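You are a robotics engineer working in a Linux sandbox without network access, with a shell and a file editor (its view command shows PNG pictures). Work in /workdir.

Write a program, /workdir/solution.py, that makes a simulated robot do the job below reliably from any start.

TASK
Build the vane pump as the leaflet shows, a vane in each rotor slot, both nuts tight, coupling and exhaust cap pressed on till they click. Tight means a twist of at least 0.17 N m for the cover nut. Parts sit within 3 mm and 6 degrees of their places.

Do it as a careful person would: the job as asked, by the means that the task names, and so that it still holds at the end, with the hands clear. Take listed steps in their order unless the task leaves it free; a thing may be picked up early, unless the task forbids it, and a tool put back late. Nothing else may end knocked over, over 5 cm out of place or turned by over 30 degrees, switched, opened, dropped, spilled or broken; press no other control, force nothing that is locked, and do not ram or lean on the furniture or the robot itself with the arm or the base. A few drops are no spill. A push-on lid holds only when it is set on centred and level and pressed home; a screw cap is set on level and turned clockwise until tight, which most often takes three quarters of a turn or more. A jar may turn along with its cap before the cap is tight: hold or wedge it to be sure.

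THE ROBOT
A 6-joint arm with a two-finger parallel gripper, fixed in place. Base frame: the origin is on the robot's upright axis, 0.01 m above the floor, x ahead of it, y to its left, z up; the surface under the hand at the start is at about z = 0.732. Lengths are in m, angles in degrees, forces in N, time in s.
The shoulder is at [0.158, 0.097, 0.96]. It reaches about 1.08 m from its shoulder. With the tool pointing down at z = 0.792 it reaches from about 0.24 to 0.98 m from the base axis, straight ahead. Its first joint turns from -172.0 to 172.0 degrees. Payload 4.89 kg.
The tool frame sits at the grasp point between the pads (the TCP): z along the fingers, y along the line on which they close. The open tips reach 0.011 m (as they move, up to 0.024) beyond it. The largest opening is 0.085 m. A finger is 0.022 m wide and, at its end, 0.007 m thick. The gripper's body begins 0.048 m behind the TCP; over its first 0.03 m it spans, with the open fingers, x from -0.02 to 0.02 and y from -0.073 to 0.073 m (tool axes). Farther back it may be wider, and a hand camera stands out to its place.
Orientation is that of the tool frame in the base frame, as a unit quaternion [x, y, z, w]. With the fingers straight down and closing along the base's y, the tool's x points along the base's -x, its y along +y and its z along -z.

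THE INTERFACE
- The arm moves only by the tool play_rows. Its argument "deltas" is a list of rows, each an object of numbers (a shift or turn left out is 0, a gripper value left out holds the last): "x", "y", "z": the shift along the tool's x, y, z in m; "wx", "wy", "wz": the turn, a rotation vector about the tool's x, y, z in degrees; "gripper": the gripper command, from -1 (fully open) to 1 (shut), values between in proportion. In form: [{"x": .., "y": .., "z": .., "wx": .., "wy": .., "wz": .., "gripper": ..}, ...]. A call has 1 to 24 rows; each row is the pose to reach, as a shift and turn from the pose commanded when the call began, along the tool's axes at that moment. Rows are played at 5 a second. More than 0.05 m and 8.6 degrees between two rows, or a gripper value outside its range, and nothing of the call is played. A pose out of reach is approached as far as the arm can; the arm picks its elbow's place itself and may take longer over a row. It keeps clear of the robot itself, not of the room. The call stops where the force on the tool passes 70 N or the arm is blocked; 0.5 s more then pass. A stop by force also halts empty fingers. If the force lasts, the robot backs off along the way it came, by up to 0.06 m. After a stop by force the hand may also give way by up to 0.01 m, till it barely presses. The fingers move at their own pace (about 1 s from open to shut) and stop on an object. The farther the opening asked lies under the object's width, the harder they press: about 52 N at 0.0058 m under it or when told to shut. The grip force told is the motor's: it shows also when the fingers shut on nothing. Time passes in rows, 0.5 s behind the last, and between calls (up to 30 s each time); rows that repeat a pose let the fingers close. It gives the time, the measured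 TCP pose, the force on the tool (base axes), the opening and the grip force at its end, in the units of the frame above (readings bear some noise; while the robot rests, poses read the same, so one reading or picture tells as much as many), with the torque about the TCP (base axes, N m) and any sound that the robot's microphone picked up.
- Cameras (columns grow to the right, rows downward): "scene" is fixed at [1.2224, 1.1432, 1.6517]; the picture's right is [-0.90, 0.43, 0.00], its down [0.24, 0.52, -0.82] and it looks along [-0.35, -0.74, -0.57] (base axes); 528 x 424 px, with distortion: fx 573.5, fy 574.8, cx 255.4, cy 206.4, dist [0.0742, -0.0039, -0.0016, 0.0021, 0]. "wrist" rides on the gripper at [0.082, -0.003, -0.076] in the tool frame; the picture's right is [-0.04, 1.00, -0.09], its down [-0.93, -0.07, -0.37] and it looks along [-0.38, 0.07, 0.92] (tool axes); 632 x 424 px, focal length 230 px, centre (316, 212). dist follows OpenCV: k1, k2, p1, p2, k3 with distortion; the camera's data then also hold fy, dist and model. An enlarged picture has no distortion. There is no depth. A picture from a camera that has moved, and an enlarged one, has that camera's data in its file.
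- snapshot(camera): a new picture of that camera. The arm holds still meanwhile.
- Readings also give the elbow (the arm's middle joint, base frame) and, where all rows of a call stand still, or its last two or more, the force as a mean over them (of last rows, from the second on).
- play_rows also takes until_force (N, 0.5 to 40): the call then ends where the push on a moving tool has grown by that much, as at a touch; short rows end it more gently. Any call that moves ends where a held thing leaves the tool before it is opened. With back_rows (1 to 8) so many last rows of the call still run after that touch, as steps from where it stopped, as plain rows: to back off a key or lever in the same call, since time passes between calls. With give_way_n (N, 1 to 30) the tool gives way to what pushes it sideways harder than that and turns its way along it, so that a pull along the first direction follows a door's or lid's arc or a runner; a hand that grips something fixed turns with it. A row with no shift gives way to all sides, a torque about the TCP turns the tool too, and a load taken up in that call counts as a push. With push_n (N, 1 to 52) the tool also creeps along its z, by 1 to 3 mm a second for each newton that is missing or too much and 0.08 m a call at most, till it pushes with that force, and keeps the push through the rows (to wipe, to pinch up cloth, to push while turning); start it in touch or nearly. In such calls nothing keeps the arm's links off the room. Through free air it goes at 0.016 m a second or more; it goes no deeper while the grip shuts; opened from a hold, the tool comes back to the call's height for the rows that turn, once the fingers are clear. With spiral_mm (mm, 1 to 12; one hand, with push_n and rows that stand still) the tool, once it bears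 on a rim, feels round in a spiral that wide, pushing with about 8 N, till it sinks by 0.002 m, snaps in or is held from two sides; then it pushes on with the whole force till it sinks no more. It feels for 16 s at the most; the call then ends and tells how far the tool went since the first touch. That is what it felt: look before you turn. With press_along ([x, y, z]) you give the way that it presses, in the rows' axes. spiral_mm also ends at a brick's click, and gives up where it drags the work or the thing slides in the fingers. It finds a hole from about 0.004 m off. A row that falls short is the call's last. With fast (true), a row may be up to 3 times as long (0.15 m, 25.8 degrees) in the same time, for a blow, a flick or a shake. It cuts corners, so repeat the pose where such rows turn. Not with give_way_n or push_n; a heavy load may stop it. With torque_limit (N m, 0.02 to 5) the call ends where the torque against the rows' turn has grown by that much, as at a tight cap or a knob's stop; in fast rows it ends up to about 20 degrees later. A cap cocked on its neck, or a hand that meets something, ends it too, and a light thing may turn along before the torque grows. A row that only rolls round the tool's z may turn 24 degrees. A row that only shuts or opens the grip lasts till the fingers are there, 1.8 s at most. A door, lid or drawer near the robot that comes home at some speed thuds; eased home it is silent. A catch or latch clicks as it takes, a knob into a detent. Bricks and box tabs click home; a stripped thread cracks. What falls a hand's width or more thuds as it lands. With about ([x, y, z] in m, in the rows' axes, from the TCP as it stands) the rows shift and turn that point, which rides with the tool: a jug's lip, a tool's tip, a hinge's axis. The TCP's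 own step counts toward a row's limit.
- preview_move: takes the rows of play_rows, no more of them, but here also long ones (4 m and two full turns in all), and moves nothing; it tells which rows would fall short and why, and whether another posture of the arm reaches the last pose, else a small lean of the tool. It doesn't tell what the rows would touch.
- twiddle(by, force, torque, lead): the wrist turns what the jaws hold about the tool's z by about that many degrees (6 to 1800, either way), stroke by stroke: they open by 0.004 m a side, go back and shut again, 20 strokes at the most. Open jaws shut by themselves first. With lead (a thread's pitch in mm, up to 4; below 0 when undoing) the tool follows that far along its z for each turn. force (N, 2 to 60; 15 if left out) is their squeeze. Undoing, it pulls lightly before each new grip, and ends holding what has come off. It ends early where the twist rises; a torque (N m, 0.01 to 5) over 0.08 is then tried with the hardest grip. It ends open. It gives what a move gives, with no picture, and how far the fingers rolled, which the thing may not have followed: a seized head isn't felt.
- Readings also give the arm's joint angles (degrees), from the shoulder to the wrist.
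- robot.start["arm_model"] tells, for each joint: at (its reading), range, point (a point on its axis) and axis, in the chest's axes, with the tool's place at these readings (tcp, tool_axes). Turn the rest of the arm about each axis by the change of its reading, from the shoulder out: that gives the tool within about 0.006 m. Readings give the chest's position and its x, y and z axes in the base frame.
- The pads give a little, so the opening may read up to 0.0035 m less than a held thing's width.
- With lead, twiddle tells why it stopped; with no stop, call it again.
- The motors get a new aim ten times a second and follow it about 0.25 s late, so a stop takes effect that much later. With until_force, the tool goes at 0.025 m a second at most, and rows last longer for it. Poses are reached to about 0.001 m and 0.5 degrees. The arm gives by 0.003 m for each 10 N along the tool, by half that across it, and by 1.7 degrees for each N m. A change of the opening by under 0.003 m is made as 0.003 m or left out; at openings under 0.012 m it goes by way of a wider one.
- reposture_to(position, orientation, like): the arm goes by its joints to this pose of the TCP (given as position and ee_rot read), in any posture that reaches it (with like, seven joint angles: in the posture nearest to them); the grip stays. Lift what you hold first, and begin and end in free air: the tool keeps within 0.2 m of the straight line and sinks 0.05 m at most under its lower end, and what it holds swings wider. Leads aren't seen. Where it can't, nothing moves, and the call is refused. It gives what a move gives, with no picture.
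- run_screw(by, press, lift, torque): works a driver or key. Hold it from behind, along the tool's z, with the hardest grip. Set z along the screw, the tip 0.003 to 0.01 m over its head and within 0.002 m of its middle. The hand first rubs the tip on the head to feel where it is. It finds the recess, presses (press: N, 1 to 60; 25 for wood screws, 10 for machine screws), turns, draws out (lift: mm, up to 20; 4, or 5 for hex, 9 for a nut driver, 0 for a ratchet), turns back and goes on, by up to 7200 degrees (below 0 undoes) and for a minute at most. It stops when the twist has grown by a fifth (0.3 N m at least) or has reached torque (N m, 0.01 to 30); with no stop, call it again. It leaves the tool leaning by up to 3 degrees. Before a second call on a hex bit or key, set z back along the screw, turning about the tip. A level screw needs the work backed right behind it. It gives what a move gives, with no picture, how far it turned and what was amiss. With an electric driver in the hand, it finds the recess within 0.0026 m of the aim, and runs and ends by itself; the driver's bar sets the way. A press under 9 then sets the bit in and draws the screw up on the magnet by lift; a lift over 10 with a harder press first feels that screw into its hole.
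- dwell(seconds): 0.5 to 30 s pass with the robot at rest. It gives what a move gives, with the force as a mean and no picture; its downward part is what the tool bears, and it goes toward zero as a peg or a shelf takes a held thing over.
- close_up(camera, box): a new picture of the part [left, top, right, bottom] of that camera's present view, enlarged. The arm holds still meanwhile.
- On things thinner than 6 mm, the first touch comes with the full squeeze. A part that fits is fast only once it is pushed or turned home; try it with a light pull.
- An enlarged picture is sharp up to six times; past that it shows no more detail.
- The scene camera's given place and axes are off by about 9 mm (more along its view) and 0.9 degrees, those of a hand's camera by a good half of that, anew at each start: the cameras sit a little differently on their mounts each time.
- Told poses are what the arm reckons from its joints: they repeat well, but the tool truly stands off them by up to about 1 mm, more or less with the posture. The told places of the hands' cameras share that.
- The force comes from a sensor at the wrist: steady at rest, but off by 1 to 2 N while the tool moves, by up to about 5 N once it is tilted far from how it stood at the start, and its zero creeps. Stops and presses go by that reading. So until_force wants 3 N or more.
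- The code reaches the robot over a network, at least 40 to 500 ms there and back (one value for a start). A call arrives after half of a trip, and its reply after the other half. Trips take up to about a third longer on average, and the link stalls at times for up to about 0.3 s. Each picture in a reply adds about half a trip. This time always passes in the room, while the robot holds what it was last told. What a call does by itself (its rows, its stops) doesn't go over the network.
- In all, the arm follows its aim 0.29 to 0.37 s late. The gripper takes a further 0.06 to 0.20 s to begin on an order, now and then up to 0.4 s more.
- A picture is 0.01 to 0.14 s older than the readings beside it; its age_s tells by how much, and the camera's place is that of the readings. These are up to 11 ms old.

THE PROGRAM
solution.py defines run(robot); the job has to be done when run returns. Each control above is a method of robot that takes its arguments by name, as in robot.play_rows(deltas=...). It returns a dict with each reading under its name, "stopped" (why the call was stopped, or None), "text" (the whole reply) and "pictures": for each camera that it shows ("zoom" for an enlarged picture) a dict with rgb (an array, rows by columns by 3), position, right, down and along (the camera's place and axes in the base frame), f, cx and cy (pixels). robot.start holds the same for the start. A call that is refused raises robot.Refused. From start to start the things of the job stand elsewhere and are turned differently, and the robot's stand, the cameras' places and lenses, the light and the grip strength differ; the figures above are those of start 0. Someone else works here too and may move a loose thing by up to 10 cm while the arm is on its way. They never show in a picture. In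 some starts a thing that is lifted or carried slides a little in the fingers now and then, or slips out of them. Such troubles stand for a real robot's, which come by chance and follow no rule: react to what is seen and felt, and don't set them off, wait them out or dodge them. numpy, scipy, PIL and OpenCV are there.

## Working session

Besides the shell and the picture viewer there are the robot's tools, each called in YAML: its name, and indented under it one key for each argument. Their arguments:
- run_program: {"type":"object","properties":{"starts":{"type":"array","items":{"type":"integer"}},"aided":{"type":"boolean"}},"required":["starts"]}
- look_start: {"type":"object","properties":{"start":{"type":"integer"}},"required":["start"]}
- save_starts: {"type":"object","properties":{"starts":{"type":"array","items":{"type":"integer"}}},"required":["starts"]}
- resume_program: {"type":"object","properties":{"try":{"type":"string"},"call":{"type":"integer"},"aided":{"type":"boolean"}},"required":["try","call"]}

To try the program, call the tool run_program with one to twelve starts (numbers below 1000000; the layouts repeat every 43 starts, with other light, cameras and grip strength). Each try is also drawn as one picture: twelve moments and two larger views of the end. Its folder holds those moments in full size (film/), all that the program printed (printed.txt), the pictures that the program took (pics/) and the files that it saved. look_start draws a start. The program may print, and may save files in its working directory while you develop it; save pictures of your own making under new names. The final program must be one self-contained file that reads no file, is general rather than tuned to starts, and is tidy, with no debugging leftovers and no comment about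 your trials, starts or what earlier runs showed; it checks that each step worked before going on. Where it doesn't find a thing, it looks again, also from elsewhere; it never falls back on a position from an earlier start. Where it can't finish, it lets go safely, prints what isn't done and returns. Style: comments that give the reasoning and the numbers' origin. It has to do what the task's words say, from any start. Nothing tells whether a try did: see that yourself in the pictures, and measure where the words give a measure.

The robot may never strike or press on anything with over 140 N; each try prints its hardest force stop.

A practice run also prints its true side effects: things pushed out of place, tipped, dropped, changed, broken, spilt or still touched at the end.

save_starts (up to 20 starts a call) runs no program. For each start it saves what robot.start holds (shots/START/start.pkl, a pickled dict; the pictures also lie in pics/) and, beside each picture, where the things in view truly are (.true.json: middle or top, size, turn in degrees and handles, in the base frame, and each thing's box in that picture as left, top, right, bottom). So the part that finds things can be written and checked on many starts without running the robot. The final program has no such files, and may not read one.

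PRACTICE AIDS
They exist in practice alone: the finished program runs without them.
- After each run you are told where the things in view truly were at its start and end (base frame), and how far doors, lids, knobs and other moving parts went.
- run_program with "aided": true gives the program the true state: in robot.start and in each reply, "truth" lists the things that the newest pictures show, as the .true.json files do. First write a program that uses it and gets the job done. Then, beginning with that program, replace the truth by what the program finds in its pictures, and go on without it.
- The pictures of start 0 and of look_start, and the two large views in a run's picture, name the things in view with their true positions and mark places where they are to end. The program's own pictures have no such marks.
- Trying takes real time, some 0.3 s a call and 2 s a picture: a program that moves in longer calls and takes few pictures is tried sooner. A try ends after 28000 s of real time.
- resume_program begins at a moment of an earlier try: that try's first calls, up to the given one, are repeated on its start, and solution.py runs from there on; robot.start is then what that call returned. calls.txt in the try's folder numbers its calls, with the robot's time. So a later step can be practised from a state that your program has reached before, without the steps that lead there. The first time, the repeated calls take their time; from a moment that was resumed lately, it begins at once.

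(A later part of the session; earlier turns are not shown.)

```bash
cd /workdir && cat dev/c_vision.py
```

```text
# ------------------------------------------------------------------ vision

def ramp(value, zero, one):
    return np.clip((value - zero) / (one - zero), 0, 1)


class Palette:
    """Tells the parts' colours under this room's light, with the pump's grey deck as the white reference."""

    def __init__(self, views, pump):
        def median_along(loop):
            points = apply(pump, along_loop(loop, 5)[0] * MM)
            return np.median(np.vstack([view.colour_at(points)[view.sees(points, body)] for view in views]), 0)

        body = pump_shape(1.0).at(pump)
        table = median_along(rectangle(PLATE_X + 20, PLATE_Y + 20, 0))
        self.white = self.tint(median_along(rectangle(25, 20, DECK)))
        self.table, self.brightness = self.tint(table) - self.white, table.max()

    @staticmethod
    def tint(rgb):
        """Red and blue against green as log ratios, which shade and exposure hardly change."""
        return np.log((rgb[..., ::2] + 6) / (rgb[..., 1:2] + 6))

    def __call__(self, rgb):
        """How far pixels are of each colour, from 0 to 1. The limits lie between the parts' measured tints."""
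        tint = self.tint(rgb) - self.white
        (red, blue), (redder, bluer) = np.moveaxis(tint, -1, 0), np.moveaxis(tint - self.table, -1, 0)
        tan, light = max(norm(self.table), 0.08), rgb.max(-1) / self.brightness
        lit = ramp(light, 0.08, 0.16)
        return {"blue": ramp(red, -0.25, -0.45) * ramp(blue, 0.15, 0.35) * lit,
                "green": ramp(red, -0.2, -0.4) * ramp(blue, 0.0, -0.2) * lit,
                "grey": ramp(tint @ self.table / tan ** 2, 0.75, 0.5) * ramp(np.hypot(red, blue), 0.35, 0.2) * lit,
                "brass": ramp(red, -0.15, 0.0) * ramp(red, 0.65, 0.45) * ramp(bluer, -0.15, -0.35) * lit,
                "brown": ramp(redder, 0.17, 0.35) * ramp(red, 1.6, 1.25) * lit,
                "red": ramp(red, 0.8, 1.1) * lit,
                "dark": ramp(light, 0.55, 0.35),
                "table": ramp(np.hypot(redder, bluer) / tan, 0.6, 0.4) * lit}


class View:
    """A pinhole camera, the fingers that stand in its way, and its picture if it has taken one."""

    def __init__(self, T, f, centre, size, fingers=()):
        self.pose = self.told = T
        self.f, self.centre, self.size, self.fingers = f, np.asarray(centre, float), np.asarray(size), list(fingers)
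        self.image = self.palette = None

    @classmethod
    def of(cls, picture, mount_error=np.eye(4), fingers=(), palette=None):
        u, _, vt = np.linalg.svd(np.stack([picture["right"], picture["down"], picture["along"]], 1))
        # cx and cy count from the picture's corner, array indices from the first pixel's middle.
        view = cls(pose(picture["position"], u @ vt), picture["f"], [picture["cx"] - 0.5, picture["cy"] - 0.5],
                   np.shape(picture["rgb"])[1::-1], fingers)
        view.pose, view.palette = view.told @ mount_error, palette
        view.image = cv2.GaussianBlur(np.asarray(picture["rgb"], np.float32), (0, 0), 0.8)     # against grain
        return view

    @property
    def eye(self):
        return self.pose[:3, 3]

    def project(self, points):
        q = (np.asarray(points) - self.eye) @ self.pose[:3, :3]
        return q[..., :2] / np.maximum(q[..., 2:], 1e-3) * self.f + self.centre

    def ray(self, pixel):
        return self.pose[:3, :3] @ np.r_[(pixel - self.centre) / self.f, 1]

    def pixel_size(self, point):
        return max((point - self.eye) @ self.pose[:3, 2], 0.02) / self.f

    def frames(self, points):
        uv = self.project(points)
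        return ((uv > 2) & (uv < self.size - 3)).all(-1)

    def sees(self, points, blockers=()):
        seen, sight = self.frames(points), unit(points - self.eye)
        for solid in self.fingers + list(blockers):
            way = solid.middle - self.eye
            near = seen & ((sight @ way) ** 2 > way @ way - solid.radius ** 2)
            if near.any():
                seen[near] = ~solid.hides(self.eye, points[near])
        return seen

    def sample(self, uv):
        uv = np.clip(uv, -1, self.size).astype(np.float32)
        return cv2.remap(self.image, uv[..., 0], uv[..., 1], cv2.INTER_LINEAR, borderMode=cv2.BORDER_REPLICATE)

    def colour_at(self, points):
        return self.sample(self.project(points)[None])[0]

    def plan(self, T, half, step):
        """The picture laid on the xy plane of T (columns along x, rows along y), and each cell's point."""
        nx, ny = np.round(np.broadcast_to(half, 2) / step)
        x, y = np.meshgrid(np.arange(-nx, nx + 1) * step, np.arange(-ny, ny + 1) * step)
        points = apply(T, np.stack([x, y, 0 * x], -1))
        return self.sample(self.project(points)), points

    def match_edges(self, points, directions, reach):
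        """Looks up to reach pixels across each model edge for a like-directed edge in the picture.

        Returns the pixels found, the edges' normals and which were found.
        """
        uv = self.project(points)
        along = unit(self.project(points + directions * 1e-4) - uv)
        normal = along[:, ::-1] * [1, -1]
        steps = np.arange(-reach - 2, reach + 3)
        line = uv[:, None] + normal[:, None] * steps[:, None]
        before, after = self.sample(line - along[:, None]), self.sample(line + along[:, None])
        profile = (before + after) / 2
        across = norm(profile[:, 2:] - profile[:, :-2], axis=2)
        sideways = norm(after - before, axis=2)[:, 2:-2]
        left, here, right = across[:, :-2], across[:, 1:-1], across[:, 2:]
        # Grain leaves steps of about 4 grey levels after smoothing.
        peak = (here >= left) & (here >= right) & (here > 9) & (here > 1.5 * sideways)
        merit = peak * np.sqrt(here) * np.exp(-0.5 * (steps[2:-2] / reach) ** 2)
        k = np.arange(len(uv)), merit.argmax(1)
        fraction = 0.5 * (left[k] - right[k]) / np.minimum(left[k] - 2 * here[k] + right[k], -1e-6)
        offset = steps[k[1] + 2] + np.clip(fraction, -1, 1)
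        return uv + normal * offset[:, None], normal, peak[k]


def blueness(rgb):
    """From 0 for the table, under any colour cast, to 1 for the pump's plate."""
    return ramp((rgb[..., 2] - rgb[..., 0]) / (rgb[..., 2] + rgb[..., 0] + 20), 0.05, 0.35)


def find_plate(view, around, half, step, yaws, scales=(1.0,)):
    """The best match of the blue rim that shows round the pump's body: (score, middle, yaw, scale)."""
    best = (-1.0, around, 0.0, 1.0)
    for yaw in yaws:
        image, points = view.plan(level(around, yaw), half, step)
        blue = blueness(image) * view.frames(points)
        for scale in scales:
            mm = np.abs(np.arange(-int(0.1 / step), int(0.1 / step) + 1)) * step / scale / MM
            outside = np.maximum(mm[None] - PLATE_X, mm[:, None] - PLATE_Y)
            rim, table, deck = (outside < 0) & (outside > -14), (outside > 0) & (outside < 14), outside < -40
            kernel = rim / rim.sum() - table / table.sum() - deck / deck.sum()
            score = cv2.filter2D(blue, -1, kernel, borderType=cv2.BORDER_CONSTANT)
            k = np.unravel_index(score.argmax(), score.shape)
            if score[k] > best[0]:
                best = (score[k], points[k], yaw, scale)
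    return best


def find_bolt(view, around):
    """The pixel of a pale 10 mm bolt head on the blue plate within 14 mm of a point, or None."""
    step = 0.4 * MM
    image, points = view.plan(level(around), 0.022, step)
    red = image[..., 0]
    mm = np.hypot(*np.mgrid[-20:21, -20:21]) * step / MM
    head, plate = mm < 4, (mm > 6) & (mm < 7.5)
    surround = (cv2.dilate(red, plate.astype(np.uint8)) + cv2.filter2D(red, -1, plate / plate.sum())) / 2
    contrast = cv2.filter2D(red, -1, head / head.sum()) - surround
    contrast[(norm(points - around, axis=2) > 0.014) | ~view.frames(points)] = 0
    k = np.unravel_index(contrast.argmax(), contrast.shape)
    return view.project(points[k]) if contrast[k] > 25 else None


def calibrate(views, pump, scale):
    """Solves the camera's mount error, the pump's pose and the kit's scale from views of the bare pump.

    The bolt heads give a first solution, all sharp edges the final one.
    Returns those three and the share of edge points that fit within a pixel.
    """
    def unpack(x):
        error = pose(x[:3] * MM, turn(x[3:6]))
        for view in views:
            view.pose = view.told @ error
        return error, pump @ level(x[6:9] * MM, x[9]), scale + x[10] / 100

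    def bolt_misses(x):
        _, T, s = unpack(x)
        return np.concatenate([view.project(apply(T, bolt * s)) - uv for view, bolt, uv in bolts] + [x / 20])

    def edge_misses(x):
        _, T, s = unpack(x)
        return np.concatenate([((view.project(apply(T, points * s)) - uv) * normal).sum(1)[found]
                               for view, points, uv, normal, found in matches])

    bolts = [(view, bolt, find_bolt(view, apply(pump, bolt * scale))) for view in views for bolt in BOLTS * MM]
    bolts = [bolt for bolt in bolts if bolt[2] is not None]
    x = np.zeros(11)
    for pixels in (10.0, 1.0):
        x = least_squares(bolt_misses, x, loss="cauchy", f_scale=pixels).x
    for reach in (6, 4, 3, 2):
        _, T, s = unpack(x)
        shape, matches = pump_shape(s), []
        for view in views:
            points, directions = shape.edges(view, T)
            if len(points):
                matches.append((view, apply(inv(T), points) / s, *view.match_edges(points, directions, reach)))
        x = least_squares(edge_misses, x, loss="cauchy", f_scale=0.6, max_nfev=15).x
    return (*unpack(x), (np.abs(edge_misses(x)) < 1).sum() / sum(len(match[1]) for match in matches))


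def fit(views, shape, T, spread, reach, blockers=(), axes=np.eye(3)):
    """Moves a model till its edges lie on those of the views. Returns its pose and the share that do.

    spread: how far it may be off T along and about the given axes (3 in mm, 3 in degrees).
    reach: how far from its edges the search begins.
    """
    spread = np.asarray(spread, float) + 1e-4
    middle, start, x, share = apply(T, shape.middle), T, np.zeros(6), 0.0
    for narrowing in (1, 1, 0.7, 0.5, 0.35, 0.25, 0.15, 0.1, 0.1):
        normal_matrix, pull, on_edge = np.diag(spread ** -2), -x / spread ** 2, [False]
        for view in views:
            points, directions = shape.edges(view, T, blockers)
            if len(points) < 6:
                continue
            pixel = view.pixel_size(middle)
            pixels = int(max(2, reach * narrowing / pixel))
            uv, normal, found = view.match_edges(points, directions, pixels)
            here = view.project(points)
            miss = ((uv - here) * normal).sum(1)
            per_mm = np.stack([((view.project(points + 0.01 * MM * axis) - here) * normal).sum(1) / 0.01
                               for axis in axes.T], 1)
            lever = (points - apply(T, shape.middle)) @ axes / MM
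            J = np.c_[per_mm, np.radians(np.cross(lever, per_mm))]
            # Neighbouring points err together, so each counts as good to 3 pixels only.
            weight = found / (1 + (miss / (0.35 * pixels)) ** 2) / 3 ** 2
            normal_matrix += J.T @ (J * weight[:, None])
            pull += J.T @ (weight * miss)
            on_edge += list(found & (np.abs(miss) < max(1.2, 0.25 * MM / pixel)))
        x += np.linalg.solve(normal_matrix, pull)
        T, share = shifted(turned(start, axes @ x[3:], middle), axes @ x[:3] * MM), np.mean(on_edge)
    return T, share


def colour_match(view, shape, T, blockers=()):
    """How far the model's visible spots have their colours: the mean of its worst and its main colour."""
    shares = [view.palette(view.colour_at(spots))[colour].mean() for colour, spots in shape.patches(view, T, blockers)]
    match = (shares[0] + min(shares)) / 2 if shares else 0.0
    if shape.colour not in ("grey", "blue"):    # the pump's own colours may well show round a part
        # Where the colour goes on 1.5 mm beyond the outline, the model covers only a piece of the part.
        outline, along = along_loop(cv2.convexHull(np.float32(view.project(apply(T, shape.corners))))[:, 0], 3)
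        beyond = outline + along[:, ::-1] * [1, -1] * 1.5 * MM / view.pixel_size(T[:3, 3])
        match *= 1 - view.palette(view.sample(beyond[None]))[shape.colour].mean()
    return match


def slide(view, shape, starts, half, blockers=()):
    """Slides the model level from each start pose, up to half each way, over edge and colour maps.

    Returns (score, pose) of each start's best place, best first.
    """
    top = apply(starts[0], shape.middle)
    top[2] = apply(starts[0], shape.corners)[:, 2].max()
    step = max(0.7 * view.pixel_size(top), min(shape.radius / 25, MM))
    image, cells = view.plan(level(top), half + shape.radius + 1.5 * shape.height, step)
    image = cv2.GaussianBlur(image, (0, 0), 0.8)
    gy, gx = np.gradient(image, axis=(0, 1))
    slopes = np.stack([norm(gx * np.sin(a) - gy * np.cos(a), axis=2) for a in np.radians(np.arange(8) * 22.5)])
    # Near 1 on an edge that runs along each of 8 directions, whatever its contrast.
    edge_maps = np.maximum(slopes - np.roll(slopes, 4, 0), 0) / (slopes + 8)
    colour_maps = view.palette(image)
    n = int(half / step)

    def mean_over(maps, points):
        corners = np.clip(np.round((on_plane(points) - cells[0, 0, :2]) / step) - n, 0, len(image) - 2 * n - 1)
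        return sum(m[j:j + 2 * n + 1, i:i + 2 * n + 1] for m, (i, j) in zip(maps, corners.astype(int))) / len(points)

    def on_plane(points):
        sight = points - view.eye
        return view.eye[:2] + sight[:, :2] * (top[2] - view.eye[2]) / sight[:, 2:]

    results = []
    for T in starts:
        points, directions = shape.edges(view, T, blockers)
        shares = [mean_over(itertools.repeat(colour_maps[colour]), spots)
                  for colour, spots in shape.patches(view, T, blockers)]
        if len(points) < 8 or not shares:
            continue
        kinds = np.round(bearing((on_plane(points + directions * MM) - on_plane(points)).T) / 22.5).astype(int) % 8
        score = mean_over([edge_maps[k] for k in kinds], points) * (0.2 + shares[0] + np.min(shares, 0))
        j, i = np.unravel_index(score.argmax(), score.shape)
        results.append((score[j, i], shifted(T, np.array([i - n, j - n, 0]) * step)))
    return sorted(results, key=lambda result: -result[0])


def locate(view, shape, starts, half, blockers=()):
    """The best resting pose near the starts, as (quality from 0 to 1, pose)."""
    best = (0.0, starts[0])
    for _, T in slide(view, shape, starts, half, blockers)[:3]:
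        roll = 8 if abs(T[2, 2]) < 0.1 else 0       # on its side it may also have rolled
        T, share = fit([view], shape, T, (2, 2, 0, roll, 0, 5), max(1.5 * MM, shape.radius / 20), blockers,
                       axes=turn(UP * bearing(T[:3, 2])))
        quality = share * colour_match(view, shape, T, blockers)
        if quality > best[0]:
            best = (quality, T)
    return best


def fit_leaning(view, shape, T, blockers):
    """Like locate, for a thing that has one side up on some edge. T is its best level fit."""
    top = apply(T, shape.middle)
    top[2] = apply(T, shape.corners)[:, 2].max()
    starts = [turned(T, 15 * toward(side), top) for side in range(0, 360, 60)]
    fits = [fit([view], shape, start, (3, 3, 3, 10, 10, 5), 3 * MM, blockers) for start in starts]
    return max([(share * colour_match(view, shape, seen, blockers), seen) for seen, share in fits
                if angle_between(seen[2, :3], T[2, :3]) > 6], key=lambda found: found[0], default=(0.0, T))


def triangulate(views, shape, starts, half, blockers, tilt):
    """Like locate, but two views also give the height, and a tilt of about that many degrees."""
    poses = [locate(view, shape, starts, half, blockers)[1] for view in views]
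    middles = [apply(T, shape.middle) for T in poses]
    # Either sight line's sideways drift for each unit of height.
    drifts = [(view.eye - middle) / (view.eye - middle)[2] for view, middle in zip(views, middles)]
    apart = drifts[0] - drifts[1]
    rise = np.clip((middles[1] - middles[0]) @ apart / (apart @ apart + 1e-3), -0.012, 0.012)
    best = (0.0, starts[0])
    for T in [starts[0]] + [shifted(T, drift * by) for T, drift in zip(poses, drifts) for by in (0, rise)]:
        T, share = fit(views, shape, T, (2, 2, 2, tilt, tilt, 5), max(1.5 * MM, shape.radius / 20), blockers)
        quality = share * np.mean([colour_match(view, shape, T, blockers) for view in views])
        if quality > best[0]:
            best = (quality, T)
    return best


def shows_reversed(views, shape, T):
    """Whether a cap or coupling lies the other way round. Its outline hardly tells, but its foot has a dark bore."""
    evidence = 0.0
    for view, (z, outward) in itertools.product(views, ((0, -1), (shape.height, 1))):
        middle, rim = (apply(T, ring(radius * MM, z, sides=12)) for radius in (2, 7.3))
        facing = outward * T[:3, 2] @ unit(view.eye - middle[0])
        if facing > 0.2 and view.sees(rim).all():
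            shade = np.median(view.colour_at(middle).max(1)) / (np.median(view.colour_at(rim).max(1)) + 1)
            evidence += outward * facing * (0.75 - np.clip(shade, 0.5, 1))
    return evidence > 0


def find_leaflet(view, pump, side):
    """A tent-shaped solid round the leaflet stand on one side (+1 or -1 along the pump's x).

    The stands' near edges run roughly along x behind the pump. Such an edge is the
    first long straight line at which the table's colour gives way to white card.
    """
    step, best = 2 * MM, (-1.0,)
    for yaw in range(-20, 21):
        frame = pump @ level([side * 0.26, 0.14, 0.002], yaw)
        image, cells = view.plan(frame, (0.34, 0.11), step)
        image = cv2.GaussianBlur(image, (0, 0), 1.0)
        paleness = np.log((2 * image[..., 2] + 12) / (image[..., 0] + image[..., 1] + 12))
        edge = ramp(paleness[4:] - paleness[:-4], 0.02, 0.12) * view.frames(cells[2:-2])
        middle = edge.shape[1] // 2
        score = edge[:, middle - 60:middle + 60].mean(1) * np.linspace(1, 0.7, len(edge))
        row = score.argmax()
        if score[row] > best[0]:
            best = (score[row], frame, cells[row + 2], edge[max(row - 1, 0):row + 2].max(0))
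    score, frame, line, edge = best
    if score < 0.2:
        return None
    # Its ends: where the running sum of edge against no edge is lowest and highest.
    total = np.cumsum(edge - 0.25)
    (left, y, _), (right, _, _) = apply(inv(frame), line[[total[:middle].argmin(), middle + total[middle:].argmax()]])
    # A stand is 0.39 to 0.46 long, up to 0.21 deep and 0.29 high, its ridge over the middle.
    missing = max(0.0, 0.38 - (right - left)) + 0.005
    return Solid([[x, y + dy, z] for x in (left - missing, right + missing)
                  for dy, z in ((0, -0.002), (0.1, 0.29), (0.21, -0.002))]).at(frame)
```

```bash
cd /workdir && cat dev/d_arm.py
```

```text
# --------------------------------------------------------------------- arm

SHOULDER = np.array([0.06, 0.0, 0.96])      # where the first two axes meet; link lengths from arm_model
UPPER_ARM, FOREARM, LINK_RADIUS = 0.425, 0.392, 0.044
LONGEST_STRETCH = UPPER_ARM + FOREARM - 0.005
FULL_OPENING = 0.085


def tool_axes(heading, lean=(0, 0, 0)):
    """Fingers down with the camera's side toward the heading, then leaned by a turn vector."""
    return turn(lean) @ turn(UP * heading) @ np.diag([1.0, -1.0, -1.0])


def heading_and_lean(T):
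    lean = swing(-UP, T[:3, 2])
    return bearing(turn(-lean) @ T[:3, 0]), lean


class Posture:
    """The arm's elbow-up inverse kinematics for a tool pose."""

    def __init__(self, T):
        wrist = T[:3, 3] - 0.242 * T[:3, 2] - SHOULDER
        self.pan = bearing(wrist) - np.degrees(np.arcsin(min(1.0, 0.1333 / norm(wrist[:2]))))
        left = toward(self.pan + 90)
        outward = unit(np.cross(T[:3, 2], left))
        end = wrist - 0.0997 * outward - 0.1333 * left
        self.roll = bearing([-outward @ T[:3, 0], outward @ T[:3, 1]])
        self.stretch = norm(end)
        along = (self.stretch ** 2 + UPPER_ARM ** 2 - FOREARM ** 2) / (2 * self.stretch)
        elbow = unit(end) * along + np.cross(unit(end), left) * np.sqrt(max(UPPER_ARM ** 2 - along ** 2, 0))
        corner = end + 0.1333 * left
        # The links' middle lines; their housings stand out a little past each joint.
        self.links = SHOULDER + np.vstack([wrist - 0.025 * T[:3, 2], np.linspace(wrist, corner - 0.025 * outward, 6),
                                           np.linspace(corner, end - 0.025 * left, 7), np.linspace(end, elbow, 16)])
        # Limits told by preview_move: the folded wrist meets the robot's body at a stretch of 0.15 to 0.17, and so does
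        # an elbow thrown back while the arm is turned far to one side. The last joint stops at 175 degrees.
        farthest_back = np.interp(self.pan, (-108, -98, 25, 35, 70, 88), (0, 0.2, 0.2, 0.11, 0.09, 0))
        self.too_near = self.stretch < 0.18 or -elbow @ toward(self.pan) > farthest_back
        self.too_far = self.stretch > LONGEST_STRETCH
        self.possible = not (self.too_near or self.too_far) and abs(self.roll) < 171


def within_reach(T):
    """The pose, moved toward the robot or away from it as far as it takes."""
    outward = 0.005 * toward(bearing(T[:3, 3] - SHOULDER))
    for _ in range(100):
        posture = Posture(T)
        if not (posture.too_near or posture.too_far):
            break
        T = shifted(T, -outward if posture.too_far else outward)
    return T


def tip_reach(opening):
    """How far the fingertips lie beyond the TCP: they swing on 57 mm links, from 11 to 24 mm."""
    return np.sqrt(0.057 ** 2 - (opening / 2 - 0.006) ** 2) - 0.0327


class Hand:
    """The gripper at one opening in mm, as boxes in the tool frame, measured in pictures of it."""

    def __init__(self, opening):
        tip = tip_reach(opening * MM) / MM
        # Corners, spacing of the test points, and the gap that they like to keep, in mm.
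        boxes = [(block(half, thick / 2, tip - upper, tip - lower, 0, side * (opening + thick) / 2), spacing, gap)
                 for half, thick, lower, upper, spacing, gap in
                 ((11, 6.7, 0, 38, 2.5, 2.5), (7.5, 12.5, 5.5, 38, 2.5, 2.5), (14, 30, 38, 70, 5, 6))
                 for side in (-1, 1)]
        boxes += [(block(19, 74, -90, -48), 12, 15), (block(36, 36, -290, -90), 18, 20),     # knuckles, body
                  (block(13, 20, -118, -80, -45), 10, 15), (block(35, 14, -115, -78, 66), 10, 15)]   # plug, camera
        skins = [self.skin(corners, spacing) for corners, spacing, _ in boxes]
        self.points = np.vstack(skins) * MM
        self.gaps = np.repeat([gap for *_, gap in boxes], [len(skin) for skin in skins]) * MM
        self.solids = [Solid(corners * MM) for corners, *_ in boxes[:7]]    # those that the camera sees

    @staticmethod
    def skin(corners, spacing):
        low, high = corners.min(0), corners.max(0)
        ticks = [np.linspace(a, b, int(np.ceil((b - a) / spacing)) + 1) for a, b in zip(low, high)]
        grid = np.stack(np.meshgrid(*ticks), -1).reshape(-1, 3)
        return grid[((grid == low) | (grid == high)).any(1)]

    @staticmethod
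    @functools.lru_cache(maxsize=None)
    def in_half_mm(count):
        return Hand(count / 2)

    @staticmethod
    def at(opening):
        return Hand.in_half_mm(round(2 * opening / MM))


class Arm:
    """The robot's controls and latest readings, and the part in its fingers."""

    def __init__(self, robot):
        self.robot, self.sounds = robot, []
        self.note(robot.start)
        self.lens = View.of(robot.start["pictures"]["wrist"])
        self.mount, self.mount_error = inv(self.pose) @ self.lens.told, np.eye(4)
        self.palette = None
        self.held = None        # a Thing, with its pose in the tool frame

    def note(self, reply):
        self.aim = self.pose = pose(reply["position"], Rotation.from_quat(reply["ee_rot"]).as_matrix())
        self.opening, self.push, self.twist = reply["grip_width"], reply["contact_force"][2], reply["moment"][2]
        self.sounds += [line for line in reply["text"].splitlines() if line.startswith("heard")]
        return reply

    def play(self, poses, opening=None, **options):
        """Plays tool poses as rows. Returns whether a stop that was asked for ended the call."""
        rows = []
        for T in poses:
            step = inv(self.aim) @ T
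            rows.append(dict(zip(("x", "y", "z", "wx", "wy", "wz"),
                                 np.r_[step[:3, 3], turn_vector(step[:3, :3])].round(6).tolist())))
            if opening is not None:
                rows[-1]["gripper"] = float(np.clip(1 - 2 * opening / FULL_OPENING, -1, 1))
        reply = self.note(self.robot.play_rows(deltas=rows, **options))
        stopped = reply["stopped"] or ""
        if self.held and ("left the tool" in stopped or self.opening < 2 * MM):
            held, self.held = self.held, None
            raise Lost(f"the {held.kind} slipped out of the fingers", apply(self.pose, held.middle))
        if stopped and not ("as was asked" in stopped or "left the tool" in stopped or "push_n" in options):
            raise Trouble(stopped)
        # Rows count from the commanded pose. The arm scatters round that by 0.3 mm, so a
        # small miss corrects the estimate of it by a third only.
        miss = self.pose[:3, 3] - poses[-1][:3, 3]
        if not stopped and norm(miss) < 1.5 * MM:
            skew = turn_vector(self.pose[:3, :3] @ poses[-1][:3, :3].T)
            self.aim = pose(poses[-1][:3, 3] + miss / 3, turn(skew / 3) @ poses[-1][:3, :3])
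        if "out of reach" in reply["text"] and norm(miss) > 3 * MM:
            raise Lost("the arm fell short of a pose", self.pose[:3, 3])
        return bool(stopped)

    @staticmethod
    def line(start, goal, step):
        """Poses along a straight line, turning the way round that the last joint's range allows."""
        (heading, lean), (last_heading, last_lean) = heading_and_lean(start), heading_and_lean(goal)
        a, b = Posture(start), Posture(goal)
        by_joints = (b.pan - a.pan) - (b.roll - a.roll)
        spin = by_joints + wrap(last_heading - heading - by_joints)
        way = goal[:3, 3] - start[:3, 3]
        rows = int(max(norm(way) / step, (abs(spin) + norm(last_lean - lean)) / 8)) + 1
        return [pose(start[:3, 3] + way * t, tool_axes(heading + spin * t, lean + (last_lean - lean) * t))
                for t in [*np.arange(1, rows) / rows, 1 - 0.3 / rows, 1, 1]]    # eased out

    def move(self, goal, opening=None, step=0.035, **options):
        while True:
            poses = self.line(self.aim, goal, step)
            touched = self.play(poses[:24], opening, **options)
            if touched or len(poses) <= 24:
                return touched

    def feel(self, goal, force):
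        """Goes slowly toward a pose. Returns whether it met that force on the way."""
        return self.move(goal, step=4 * MM, until_force=force)

    def settle(self, goal):
        """Comes down on a pose in short steps, which takes the sideways miss to about 0.3 mm."""
        for above in (3, 2, 1, 0):
            self.move(shifted(goal, UP * above * MM), step=0.01)
            if norm((self.pose - goal)[:2, 3]) < 0.3 * MM:
                break

    def grip(self, opening):
        self.play([self.aim], opening)

    def camera(self, T):
        return View(T @ self.mount @ self.mount_error, self.lens.f, self.lens.centre, self.lens.size, self.fingers(T))

    def view(self, picture):
        return View.of(picture, self.mount_error, self.fingers(self.pose), self.palette)

    def snapshot(self):
        return self.view(self.robot.snapshot(camera="wrist")["pictures"]["wrist"])

    def close_up(self, points):
        """The largest enlargement, up to the sharp six times, that shows these points."""
        size = self.lens.size
        uv = np.clip(self.camera(self.pose).project(points), 0, size)
        half = np.clip((np.ptp(uv, axis=0) / size).max(), 1 / 6, 1) * size / 2
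        middle = np.clip((uv.min(0) + uv.max(0)) / 2, half, size - half)
        box = np.round(np.r_[middle - half, middle + half]).astype(int).tolist()
        return self.view(self.robot.close_up(camera="wrist", box=box)["pictures"]["zoom"])

    def fingers(self, T):
        return [solid.at(T) for solid in Hand.at(self.opening).solids]
```

```bash
cd /workdir && cat dev/e_bench.py
```

```text
# ------------------------------------------------------------------- bench

def lying(tilt, roll=0):
    """A part's axes when it is rolled about its own z and then tipped over."""
    return turn((tilt, 0, 0)) @ turn(UP * roll)


# What the kit holds: how many, the period of a thing's looks about its axis (0: round), and the ways in
# which it may lie after a fall. Nut and strainer may rest on both their rims.
FLAT_SIDE = 25.9    # the roll that stands the flange on one of its straight sides
Kind = namedtuple("Kind", "count period falls")
KINDS = {"cover": Kind(1, 360, [lying(180)]),
         "stator": Kind(1, 180, [lying(90, roll) for roll in (0, FLAT_SIDE / 2, FLAT_SIDE)]),
         "holder": Kind(1, 180, []),
         "rotor": Kind(1, 90, [lying(90, roll) for roll in range(0, 46, 15)]),
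         "strainer": Kind(1, 0, [lying(72), lying(90), lying(180)]),
         "nut": Kind(2, 0, [lying(59), lying(90), lying(180)]),
         "coupling": Kind(1, 0, [lying(90), lying(180)]),
         "cap": Kind(1, 0, [lying(90), lying(180)]),
         "vane": Kind(4, 180, [lying(90), lying(90, 90)])}
PROPPED_VANE = [lying(tilt, roll) for tilt in (66, 40) for roll in (0, 90)] + [lying(90, 40)]
LIKELY, SURE = 0.3, 0.55    # fit quality: true finds mostly score 0.6 to 0.95, false ones under 0.3
BROAD = 0.04            # only pump body, stator, cover and the holder's plate have a larger radius
EASY_REACH = (0.45, 0.86)       # the hand points straight down from 0.3 to 0.92 off the shoulder's axis
TABLE_ALLOWANCE = 1.8 * MM      # the table's height is known to 0.3 mm, so fingertips may come this much closer to it
PASSING = 0.012         # the gap kept on fast moves, where the arm lags and cuts corners
OVERVIEW = 0.44         # a camera this high keeps the hand above the leaflet stands


class Thing:
    def __init__(self, kind, shape, T, quality=1.0):
        self.kind, self.shape, self.quality = kind, shape, quality
        self.put(T)

    def put(self, T):
        self.pose, self.solids, self.middle = T, self.shape.at(T), apply(T, self.shape.middle)
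        self.foot = apply(T, self.shape.corners)[:, 2].min()

    @property
    def sure(self):
        """On its side a part shows little more than an oblong, which other things may match too."""
        return self.quality > SURE and abs(self.pose[2, 2]) > 0.9

    def covers(self, point):
        return any(solid.gap(point[None])[0] < 2 * MM for solid in self.solids)


def around(point, radius):
    """Points on a ball, to frame a picture with."""
    return point + np.vstack([np.roll(ring(radius, 0, sides=12), k, 1) for k in range(3)])


def blank(image, view, solids):
    for solid in solids:
        hull = cv2.convexHull(np.clip(view.project(solid.corners), -9999, 9999).round().astype(np.int32))
        cv2.fillConvexPoly(image, hull, 0)
        cv2.polylines(image, [hull], True, 0, 3)


def table_outline(like_table):
    """The table with all that is on it: the convex hull of the large patches of its colour, in pixels."""
    patches = cv2.morphologyEx(np.uint8(cv2.blur(like_table, (3, 3)) > 0.5), cv2.MORPH_OPEN, np.ones((7, 7)))
    for mask in (patches, np.ones_like(patches)):
        outlines = [outline for outline in cv2.findContours(mask, cv2.RETR_EXTERNAL, cv2.CHAIN_APPROX_SIMPLE)[0]
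                    if cv2.contourArea(outline) > 0.03 * mask.size]
        if outlines:
            return cv2.convexHull(np.vstack(outlines))


class Bench:
    """What stands on the table, as far as it has been seen, and the arm's ways among it."""

    def __init__(self, arm):
        self.arm = arm
        self.loose, self.fitted, self.leaflets = [], [], []
        self.base = self.shapes = self.scale = self.table = self.front = self.spots = None

    def solids(self, but=None):
        return self.leaflets + [solid for thing in [self.base] + self.fitted + self.loose if thing is not but
                                for solid in thing.solids]

    def blockers(self, point, but=None):
        """All that may hide a thing at this point.

        The stator's model lacks the bore, so it is sunk a little to show the top of a thing inside it.
        """
        return [solid.at(pose(-UP * 1.2 * MM)) if solid.radius > BROAD and solid.gap(point[None]) < 0 else solid
                for solid in self.solids(but)]

    def supports(self, kind):
        """The broad solids with a flat top that a thing of this kind can lie on."""
        return [solid for thing in [self.base] + self.fitted + self.of_kind("holder") if kind != "holder"
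                for solid in thing.solids if solid.radius > BROAD]

    def floor_at(self, point, kind):
        return max([solid.top for solid in self.supports(kind)
                    if solid.gap(np.array([[*point[:2], solid.top - MM]])) < 0], default=self.table)

    def floors_near(self, point, kind):
        """The heights that a thing may lie at, given that edges are known to some millimetres only."""
        return sorted({self.floor_at(p, kind) for p in point + ring(6 * MM, 0, sides=6)})

    def of_kind(self, kind):
        return [thing for thing in self.loose if thing.kind == kind]

    def missing(self, kind):
        return KINDS[kind].count - sum(thing.kind == kind for thing in self.loose + self.fitted)

    # ---- moving

    def room(self, T, opening, but=None, margin=0.0, load=None):
        """The tightest gap round hand, arm and load, as a share of what each likes to keep (1 at most)."""
        posture, hand = Posture(T), Hand.at(opening)
        if not posture.possible:
            return -1.0
        extra = np.zeros((0, 3)) if load is None else apply(load.pose, load.shape.outline)
        points = np.vstack([apply(T, np.vstack([hand.points, extra])), posture.links])
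        radii = np.r_[np.zeros(len(points) - len(posture.links)), np.full(len(posture.links), LINK_RADIUS)]
        liked = np.maximum(np.r_[hand.gaps, np.full(len(extra), 4 * MM), np.full(len(posture.links), 0.03)], margin)
        least = min(1.0, ((points[:, 2] - radii - self.table + TABLE_ALLOWANCE) / liked).min())
        for solid in self.solids(but):
            near = np.flatnonzero(points[:, 2] - radii - liked < solid.top)
            near = near[norm(points[near] - solid.middle, axis=1) < solid.radius + radii[near] + liked[near]]
            if len(near):
                least = min(least, ((solid.gap(points[near]) - radii[near]) / liked[near]).min())
            if least < 0:
                break
        return least

    def travel(self, goal, opening=None):
        """Goes up, across and down, as high as it takes to pass everything."""
        arm = self.arm
        widths = [arm.opening] if opening is None else [arm.opening, opening]
        for height in self.table + np.arange(0.06, 0.43, 0.03):
            a, b = (within_reach(shifted(T, UP * max(0.0, height - T[2, 3]))) for T in (arm.aim, goal))
            if all(self.room(T, width, margin=PASSING, load=arm.held) >= 1
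                   for T in [a] + arm.line(a, b, 0.015)[-2::-1] for width in widths):
                if norm((a - arm.aim)[:3, 3]) > MM:
                    arm.move(a)
                arm.move(b, opening)
                if norm((b - goal)[:3, 3]) > MM:
                    arm.move(goal)
                return
        raise Lost("there is no clear way for the arm", goal[:3, 3])

    def look_down(self, point, radius, height, heading=None):
        """Brings the camera as nearly over a point as the arm's reach and the room allow."""
        arm, choices = self.arm, []
        rim = point + np.vstack([ring(radius, 0, sides=12), ring(radius / 3, 0, sides=6)])
        for spin, lean, back in itertools.product(range(-150, 181, 30), (0, 20, 40), (0.1, 0.2, 0.3)):
            side = (self.front if heading is None else heading) + spin
            R = tool_axes(side, -lean * toward(bearing(point) + 90))
            # The camera is tilted toward the fingers, so it sees more from a little way back.
            T = within_reach(pose(point + height * (UP + back * toward(side)) - R @ arm.mount[:3, 3], R))
            camera = arm.camera(T)
            hidden = 1 - camera.sees(rim).mean()
            choices.append((8 * hidden + angle_between(camera.eye - point, UP) / 20 + abs(spin) / 120 + lean / 40, T))
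        for _, T in sorted(choices, key=lambda choice: choice[0]):
            if self.room(T, arm.opening, margin=PASSING) >= 1:
                return self.travel(T)
        raise Trouble("the camera can't be brought over the place")

    def look_into(self, point, spin):
        """Brings the camera right over a point in the pump, where shaft and studs hide least."""
        self.look_down(point - 0.02 * toward(self.front + spin), 0.04, 0.175, self.front + spin)

    # ---- finding

    def spot_pump(self, aim, direction):
        """Looks for the blue plate from high up. Returns its rough pose, or None."""
        arm, height = self.arm, aim[2] + 0.4
        arm.move(within_reach(shifted(arm.aim, UP * (height - arm.aim[2, 3]))), FULL_OPENING)
        arm.move(pose(0.6 * toward(direction) + height * UP, tool_axes(direction + 180, -15 * toward(direction + 90))))
        _, middle, yaw, _ = find_plate(arm.snapshot(), aim, 0.5, 4 * MM, range(0, 180, 6))
        R = tool_axes(bearing(middle) + 180)
        over = within_reach(pose(middle + OVERVIEW * UP - R @ arm.mount[:3, 3], R))
        if not Posture(over).possible:
            return None
        arm.move(over)
        view = arm.close_up(middle + ring(0.13, 0))
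        # The scales cover the kit's own and a table 25 mm off the guess.
        yaws, scales = yaw + np.arange(-7.5, 8, 1.5), np.arange(0.9, 1.13, 0.025)
        finds = [find_plate(view, middle, 0.14, MM, yaws + quarter, scales) for quarter in (0, 90)]
        # The plate looks much the same every way round; the brass nipple tells which is right.
        nipple, palette = pose(np.array([PORT_X, PORT_Y, 48]) * MM), Palette([view], level(middle, yaw))
        ways = [(score, level(middle, yaw + half)) for score, middle, yaw, _ in finds for half in (0, 180)]
        votes = [score + palette(view.plan(T @ nipple, 8 * MM, MM)[0])["brass"].mean() for score, T in ways]
        score, T = ways[np.argmax(votes)]
        return T if score > 0.15 else None

    def find_pump(self):
        """Finds the pump's base, and calibrates the hand camera on it."""
        arm, scene = self.arm, self.arm.robot.start["pictures"]["scene"]
        # The fixed camera is aimed at the work. The task's rough table height serves as a first guess.
        eye, along = np.array(scene["position"]), np.array(scene["along"])
        aim = eye + along * (0.74 - eye[2]) / along[2]
        for aside in (0, 25, -25, 50, -50):
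            rough = self.spot_pump(aim, bearing(aim) + aside)
            if rough is None:
                continue
            views = []
            # Turns, heights, shifts and leans all differ, so that each of the mount's six errors shows.
            for spin, height, aside, lean in (
                    (0, 0.14, 0.1, (0, 0)), (0, 0.14, -0.1, (0, 0)), (-80, 0.16, 0, (0, 0)), (-80, 0.06, 0, (0, 0)),
                    (0, 0.06, -0.07, (0, 0)), (0, 0.06, 0.07, (0, 0)), (80, 0.06, 0, (0, 0)), (80, 0.16, 0, (0, 0)),
                    (0, 0.09, 0, (-20, 0)), (0, 0.09, 0, (0, 20)), (0, 0.09, 0, (0, -20)), (0, 0.09, 0, (20, 0))):
                R = tool_axes(yaw_of(rough) - 90 + spin, rough[:3, :2] @ lean)
                T = within_reach(pose(apply(rough, [aside, -0.03, 0.08]) - R[:, 2] * height, R))
                if Posture(T).possible:
                    arm.move(T)
                    views.append(arm.close_up(apply(rough, np.vstack([block(86, 78, 0, 15), [0, -20, 105]]) * MM)))
            error, T, scale, share = calibrate(views, rough, 1.0)
            if share > 0.5:
                arm.mount_error, arm.palette = error, Palette(views, T)
                self.scale, self.shapes = scale, part_shapes(scale)
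                self.base, self.table, self.front = Thing("base", pump_shape(scale), T), T[2, 3], yaw_of(T) - 90
                return
        raise Trouble("the pump's base was not found")

    def survey(self):
        """Looks over the whole work area: the leaflet stands, the parts and the free table between them."""
        ticks = np.arange(-0.5, 0.5, 0.02)
        grid = apply(self.base.pose, list(itertools.product(ticks, ticks, [3 * MM])))
        bare = np.zeros(len(grid), bool)
        for side in (-1, 0, 1):
            point = apply(self.base.pose, [0.3 * side - 0.03, -0.05, 0])
            for spin in (0, 60 * side, -60 * side):
                self.look_down(point, 0.2, OVERVIEW, self.front + spin)
                view = self.arm.snapshot()
                leaflet = find_leaflet(view, self.base.pose, side) if side else None
                if leaflet or not side:
                    break
            self.leaflets += [leaflet] if leaflet else []
            patches = grid[:, None] + np.vstack([ring(0.03, 0, sides=6), ring(0.07, 0, sides=12)])
            bare |= ((view.palette(view.sample(view.project(patches)))["table"] > 0.5) & view.frames(patches)).all(1)
            self.scan(point, 0.2)
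        # What lies between bare patches and things that stand on the table is table too.
        known = np.vstack([grid[bare]] + [thing.middle + ring(MM, 0, sides=3) for thing in self.loose + [self.base]])
        sides = ConvexHull(known[:, :2]).equations
        inside = bare | ((grid[:, :2] @ sides[:, :2].T + sides[:, 2]).max(1) < -0.03)
        distance = norm((grid - SHOULDER)[:, :2], axis=1)
        self.spots = grid[inside & (distance > EASY_REACH[0]) & (distance < EASY_REACH[1])]

    def search(self, kind, near=None):
        """Looks for a part: first where it was lost, then over the table, then again from other sides."""
        places = [] if near is None else [(np.r_[near[:2], self.table], 0.15, 0.34, None)]
        places += [(apply(self.base.pose, [x, y, 0]), 0.2, OVERVIEW, self.front + spin)
                   for y, spin, xs in ((-0.05, 0, (0.3, 0, -0.35)), (0.08, 90, (-0.45, -0.15, 0.1, 0.38)),
                                       (-0.17, -90, (0.38, 0.1, -0.15, -0.45))) for x in xs]
        for thing in self.loose:    # a falling part may have knocked its neighbours, so they are looked at anew
            if near is not None and norm((thing.middle - near)[:2]) < 0.09 and thing.shape.radius < BROAD:
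                thing.quality = LIKELY
        known = len(self.of_kind(kind))
        for point, radius, height, heading in places:
            self.look_down(point, radius, height, heading)
            self.scan(point, radius)
            if len(self.of_kind(kind)) > known:
                return True
        return False

    def scan(self, point, radius):
        """Brings the list of loose things up to date round a point that the camera is over."""
        view = self.arm.close_up(point + rectangle(radius, radius, 0) @ self.base.pose[:3, :3].T)
        for thing in list(self.loose):
            if (view.sees(around(thing.middle, 0.01), self.leaflets + self.base.solids).all()
                    and colour_match(view, thing.shape, thing.pose, self.solids(thing)) < 0.15):
                self.loose.remove(thing)
        maps = view.palette(view.image)
        table = table_outline(maps["table"])
        on_table = cv2.fillConvexPoly(np.zeros(view.size[::-1], np.uint8), table, 1)
        body, nipple = self.base.solids, self.base.solids[7:9]
        alike = {"blue": body, "grey": body, "brass": nipple, "brown": nipple}
        for kind in KINDS:
            shape, colour = self.shapes[kind], self.shapes[kind].colour
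            blobs = np.float32(maps[colour] * on_table)
            blank(blobs, view, view.fingers + self.leaflets + alike.get(colour, []))
            for thing in self.loose + self.fitted:
                # What is well known needs no second look, but a small part may lie on a large one.
                large = thing.shape.radius > BROAD or thing.kind == "rotor"
                if thing.sure and (thing.kind == kind or colour == "grey" or not large):
                    blank(blobs, view, thing.solids)
            size = int(1.8 * shape.radius / view.pixel_size(point)) | 1
            for _ in range(KINDS[kind].count + 4):
                if self.missing(kind) <= 0 and all(thing.sure for thing in self.of_kind(kind)):
                    break
                # A patch of the part's colour and size stands out from what is round it.
                peaks = cv2.blur(blobs, (size, size)) - cv2.blur(blobs, (2 * size + 1, 2 * size + 1)) * 1.5
                _, highest, _, peak = cv2.minMaxLoc(peaks)
                if highest < 0.06:
                    break
                patch = cv2.circle(np.zeros_like(blobs), peak, int(0.7 * size) + 1, 1, -1) * blobs
                thing = self.examine(kind, view.eye, view.ray(center_of_mass(patch)[::-1]))
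                if thing and cv2.pointPolygonTest(table, view.project(thing.middle).tolist(), False) < 0:
                    thing = None
                if not self.admit(thing):
                    blobs -= patch
                if thing and thing.quality > LIKELY:
                    blank(blobs, view, thing.solids)

    def rests(self, kind, point, floor):
        """The ways in which a part can lie at a place. A vane may also lean on an edge, if there is one near."""
        propped = kind == "vane" and any(solid.gap(point[None]) < 0.015 for solid in self.supports(kind))
        return [self.shapes[kind].resting(R, point, floor)
                for R in [lying(0)] + KINDS[kind].falls + PROPPED_VANE * propped]

    def turns_of(self, kind, T):
        """A part's pose in all turns about the vertical that look different, in steps that fit can bridge."""
        shape, span = self.shapes[kind], KINDS[kind].period if abs(T[2, 2]) > 0.999 else 360
        step = np.degrees(min(0.25, 3.5 * MM / shape.radius))
        return [turned(T, UP * yaw, apply(T, shape.middle)) for yaw in np.arange(0, max(span, 1), step)]

    def examine(self, kind, eye, ray):
        """Enlarges what lies along a sight line, and fits a part there in each way that it can rest."""
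        shape, finds = self.shapes[kind], []
        half = 5 * MM + shape.radius / 2
        for floor in {self.table} | {solid.top for solid in self.supports(kind)}:
            point = eye + ray * (floor + shape.height / 2 - eye[2]) / ray[2]
            if floor not in self.floors_near(point, kind):
                continue
            view = self.arm.close_up(around(point, half + max(shape.radius, shape.height)))
            blockers = [solid for solid in self.solids() if solid.gap(point[None]) > 0]
            fits = [locate(view, shape, self.turns_of(kind, T), half, blockers) for T in self.rests(kind, point, floor)]
            quality, T = max(fits, key=lambda found: found[0])
            if 0.1 < quality < SURE and kind != "holder":
                quality, T = fit_leaning(view, shape, T, blockers)
                fits.append((quality, shifted(T, ray * (floor - apply(T, shape.corners)[:, 2].min()) / ray[2])))
            for quality, T in fits:
                # The less likely readings (fallen, at a doubtful height, mostly hidden) have to fit clearly better.
                quality *= 0.85 ** ((T[2, 2] < 0.999) + 2 * (self.floor_at(apply(T, shape.middle), kind) != floor))
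                quality *= ramp(view.sees(apply(T, shape.outline), blockers).mean(), 0.2, 0.6)
                finds.append(Thing(kind, shape, T, quality))
        return max(finds, key=lambda thing: thing.quality, default=None)

    def admit(self, thing):
        """Lists a find, unless better ones explain the same place or make up the kit's count."""
        if thing is None or thing.quality < LIKELY:
            return False
        rivals = [other for other in self.loose + self.fitted
                  if (other.covers(thing.middle) or thing.covers(other.middle))
                  and (other.kind == "holder") == (thing.kind == "holder")]
        if self.missing(thing.kind) <= 0 and not any(other.kind == thing.kind for other in rivals):
            rivals.append(min(self.of_kind(thing.kind), key=lambda other: other.quality))
        if any(other.quality >= thing.quality for other in rivals):
            return False
        self.loose = [other for other in self.loose if other not in rivals] + [thing]
        self.loose = [other for other in self.loose       # nothing stands inside the holder
                      if other.foot > min(self.floors_near(other.middle, other.kind)) - 3 * MM]
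        return thing in self.loose

    def measure(self, thing, T, opening):
        """Goes to a pose just over a part, and measures it and its neighbours from there and from beside it.

        One view would not do: a vane at the holder's edge looks much the same as one on the table behind it.
        """
        def worth(beside):
            camera = arm.camera(beside)
            sight = camera.eye - thing.middle
            parallax = min(25, angle_between(sight, arm.camera(T).eye - thing.middle))
            return (camera.sees(around(thing.middle, 0.012), self.leaflets + self.base.solids).mean() * parallax
                    - angle_between(sight, UP) / 5 - 100 * (self.room(beside, opening, margin=PASSING) < 1))

        arm, views = self.arm, []
        near = [other for other in self.loose if norm(other.middle - thing.middle) < 0.03 and other.kind != "holder"]
        frame = np.vstack([around(other.middle, 8 * MM + max(other.shape.radius, 0.014)) for other in near])
        round_about = [within_reach(shifted(T, 0.04 * UP + 0.08 * toward(side))) for side in range(0, 360, 45)]
        for viewpoint in (max(round_about, key=worth), T):
            self.travel(viewpoint, opening)
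            views.append(arm.close_up(frame))
        for holder in self.of_kind("holder"):      # the fingers have to pass close by its pockets
            seen, share = fit(views, holder.shape, holder.pose, (2, 2, 0, 0, 0, 1), 3 * MM, self.solids(holder))
            if share > 0.5:
                holder.put(seen)
        for other in near:
            if not self.refine(other, views) and other is thing:
                self.loose.remove(thing)
                raise Lost(f"the {thing.kind} is not where it was seen", thing.middle)

    def refine(self, thing, views):
        """Corrects a thing's pose by two close views. Returns whether they show it."""
        kind, shape, blockers = thing.kind, thing.shape, self.blockers(thing.middle, thing)

        def judged(T):
            tilt = 0 if abs(T[2, 2]) > 0.999 else 8
            quality, seen = triangulate(views, shape, self.turns_of(kind, T), 8 * MM, blockers, tilt)
            return quality * (0.85 if tilt else 1), seen

        fits = [judged(thing.pose)]
        if not Thing(kind, shape, fits[0][1], fits[0][0]).sure:
            fits += [judged(T) for T in self.rests(kind, thing.middle, self.floor_at(thing.middle, kind))]
        quality, seen = max(fits, key=lambda found: found[0])
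        if kind in ("cap", "coupling") and shows_reversed(views, shape, seen):
            seen = turned(seen, seen[:3, 0] * 180, apply(seen, shape.middle))
        # What lies within 6 degrees of flat does lie flat, and a floor's height is known better than two views tell it.
        flat = seen[:3, :3] @ np.where(np.abs(seen[2, :3]) > 0.1, seen[2, :3], 0)
        seen = turned(seen, swing(flat, UP), apply(seen, shape.middle))
        foot = apply(seen, shape.corners)[:, 2].min()
        gap = min((floor - foot for floor in self.floors_near(apply(seen, shape.middle), kind)), key=abs)
        seen = shifted(seen, UP * gap * (abs(gap) < 2.5 * MM))
        # The last view has the last word: the part may have been moved between the two, and in the
        # posture of the grasp the arm's own error drops out.
        last, seen = locate(views[-1], shape, [seen], 2.5 * MM, blockers)
        if min(quality, last) > 0.2:
            thing.put(seen)
        return min(quality, last) > 0.2
```

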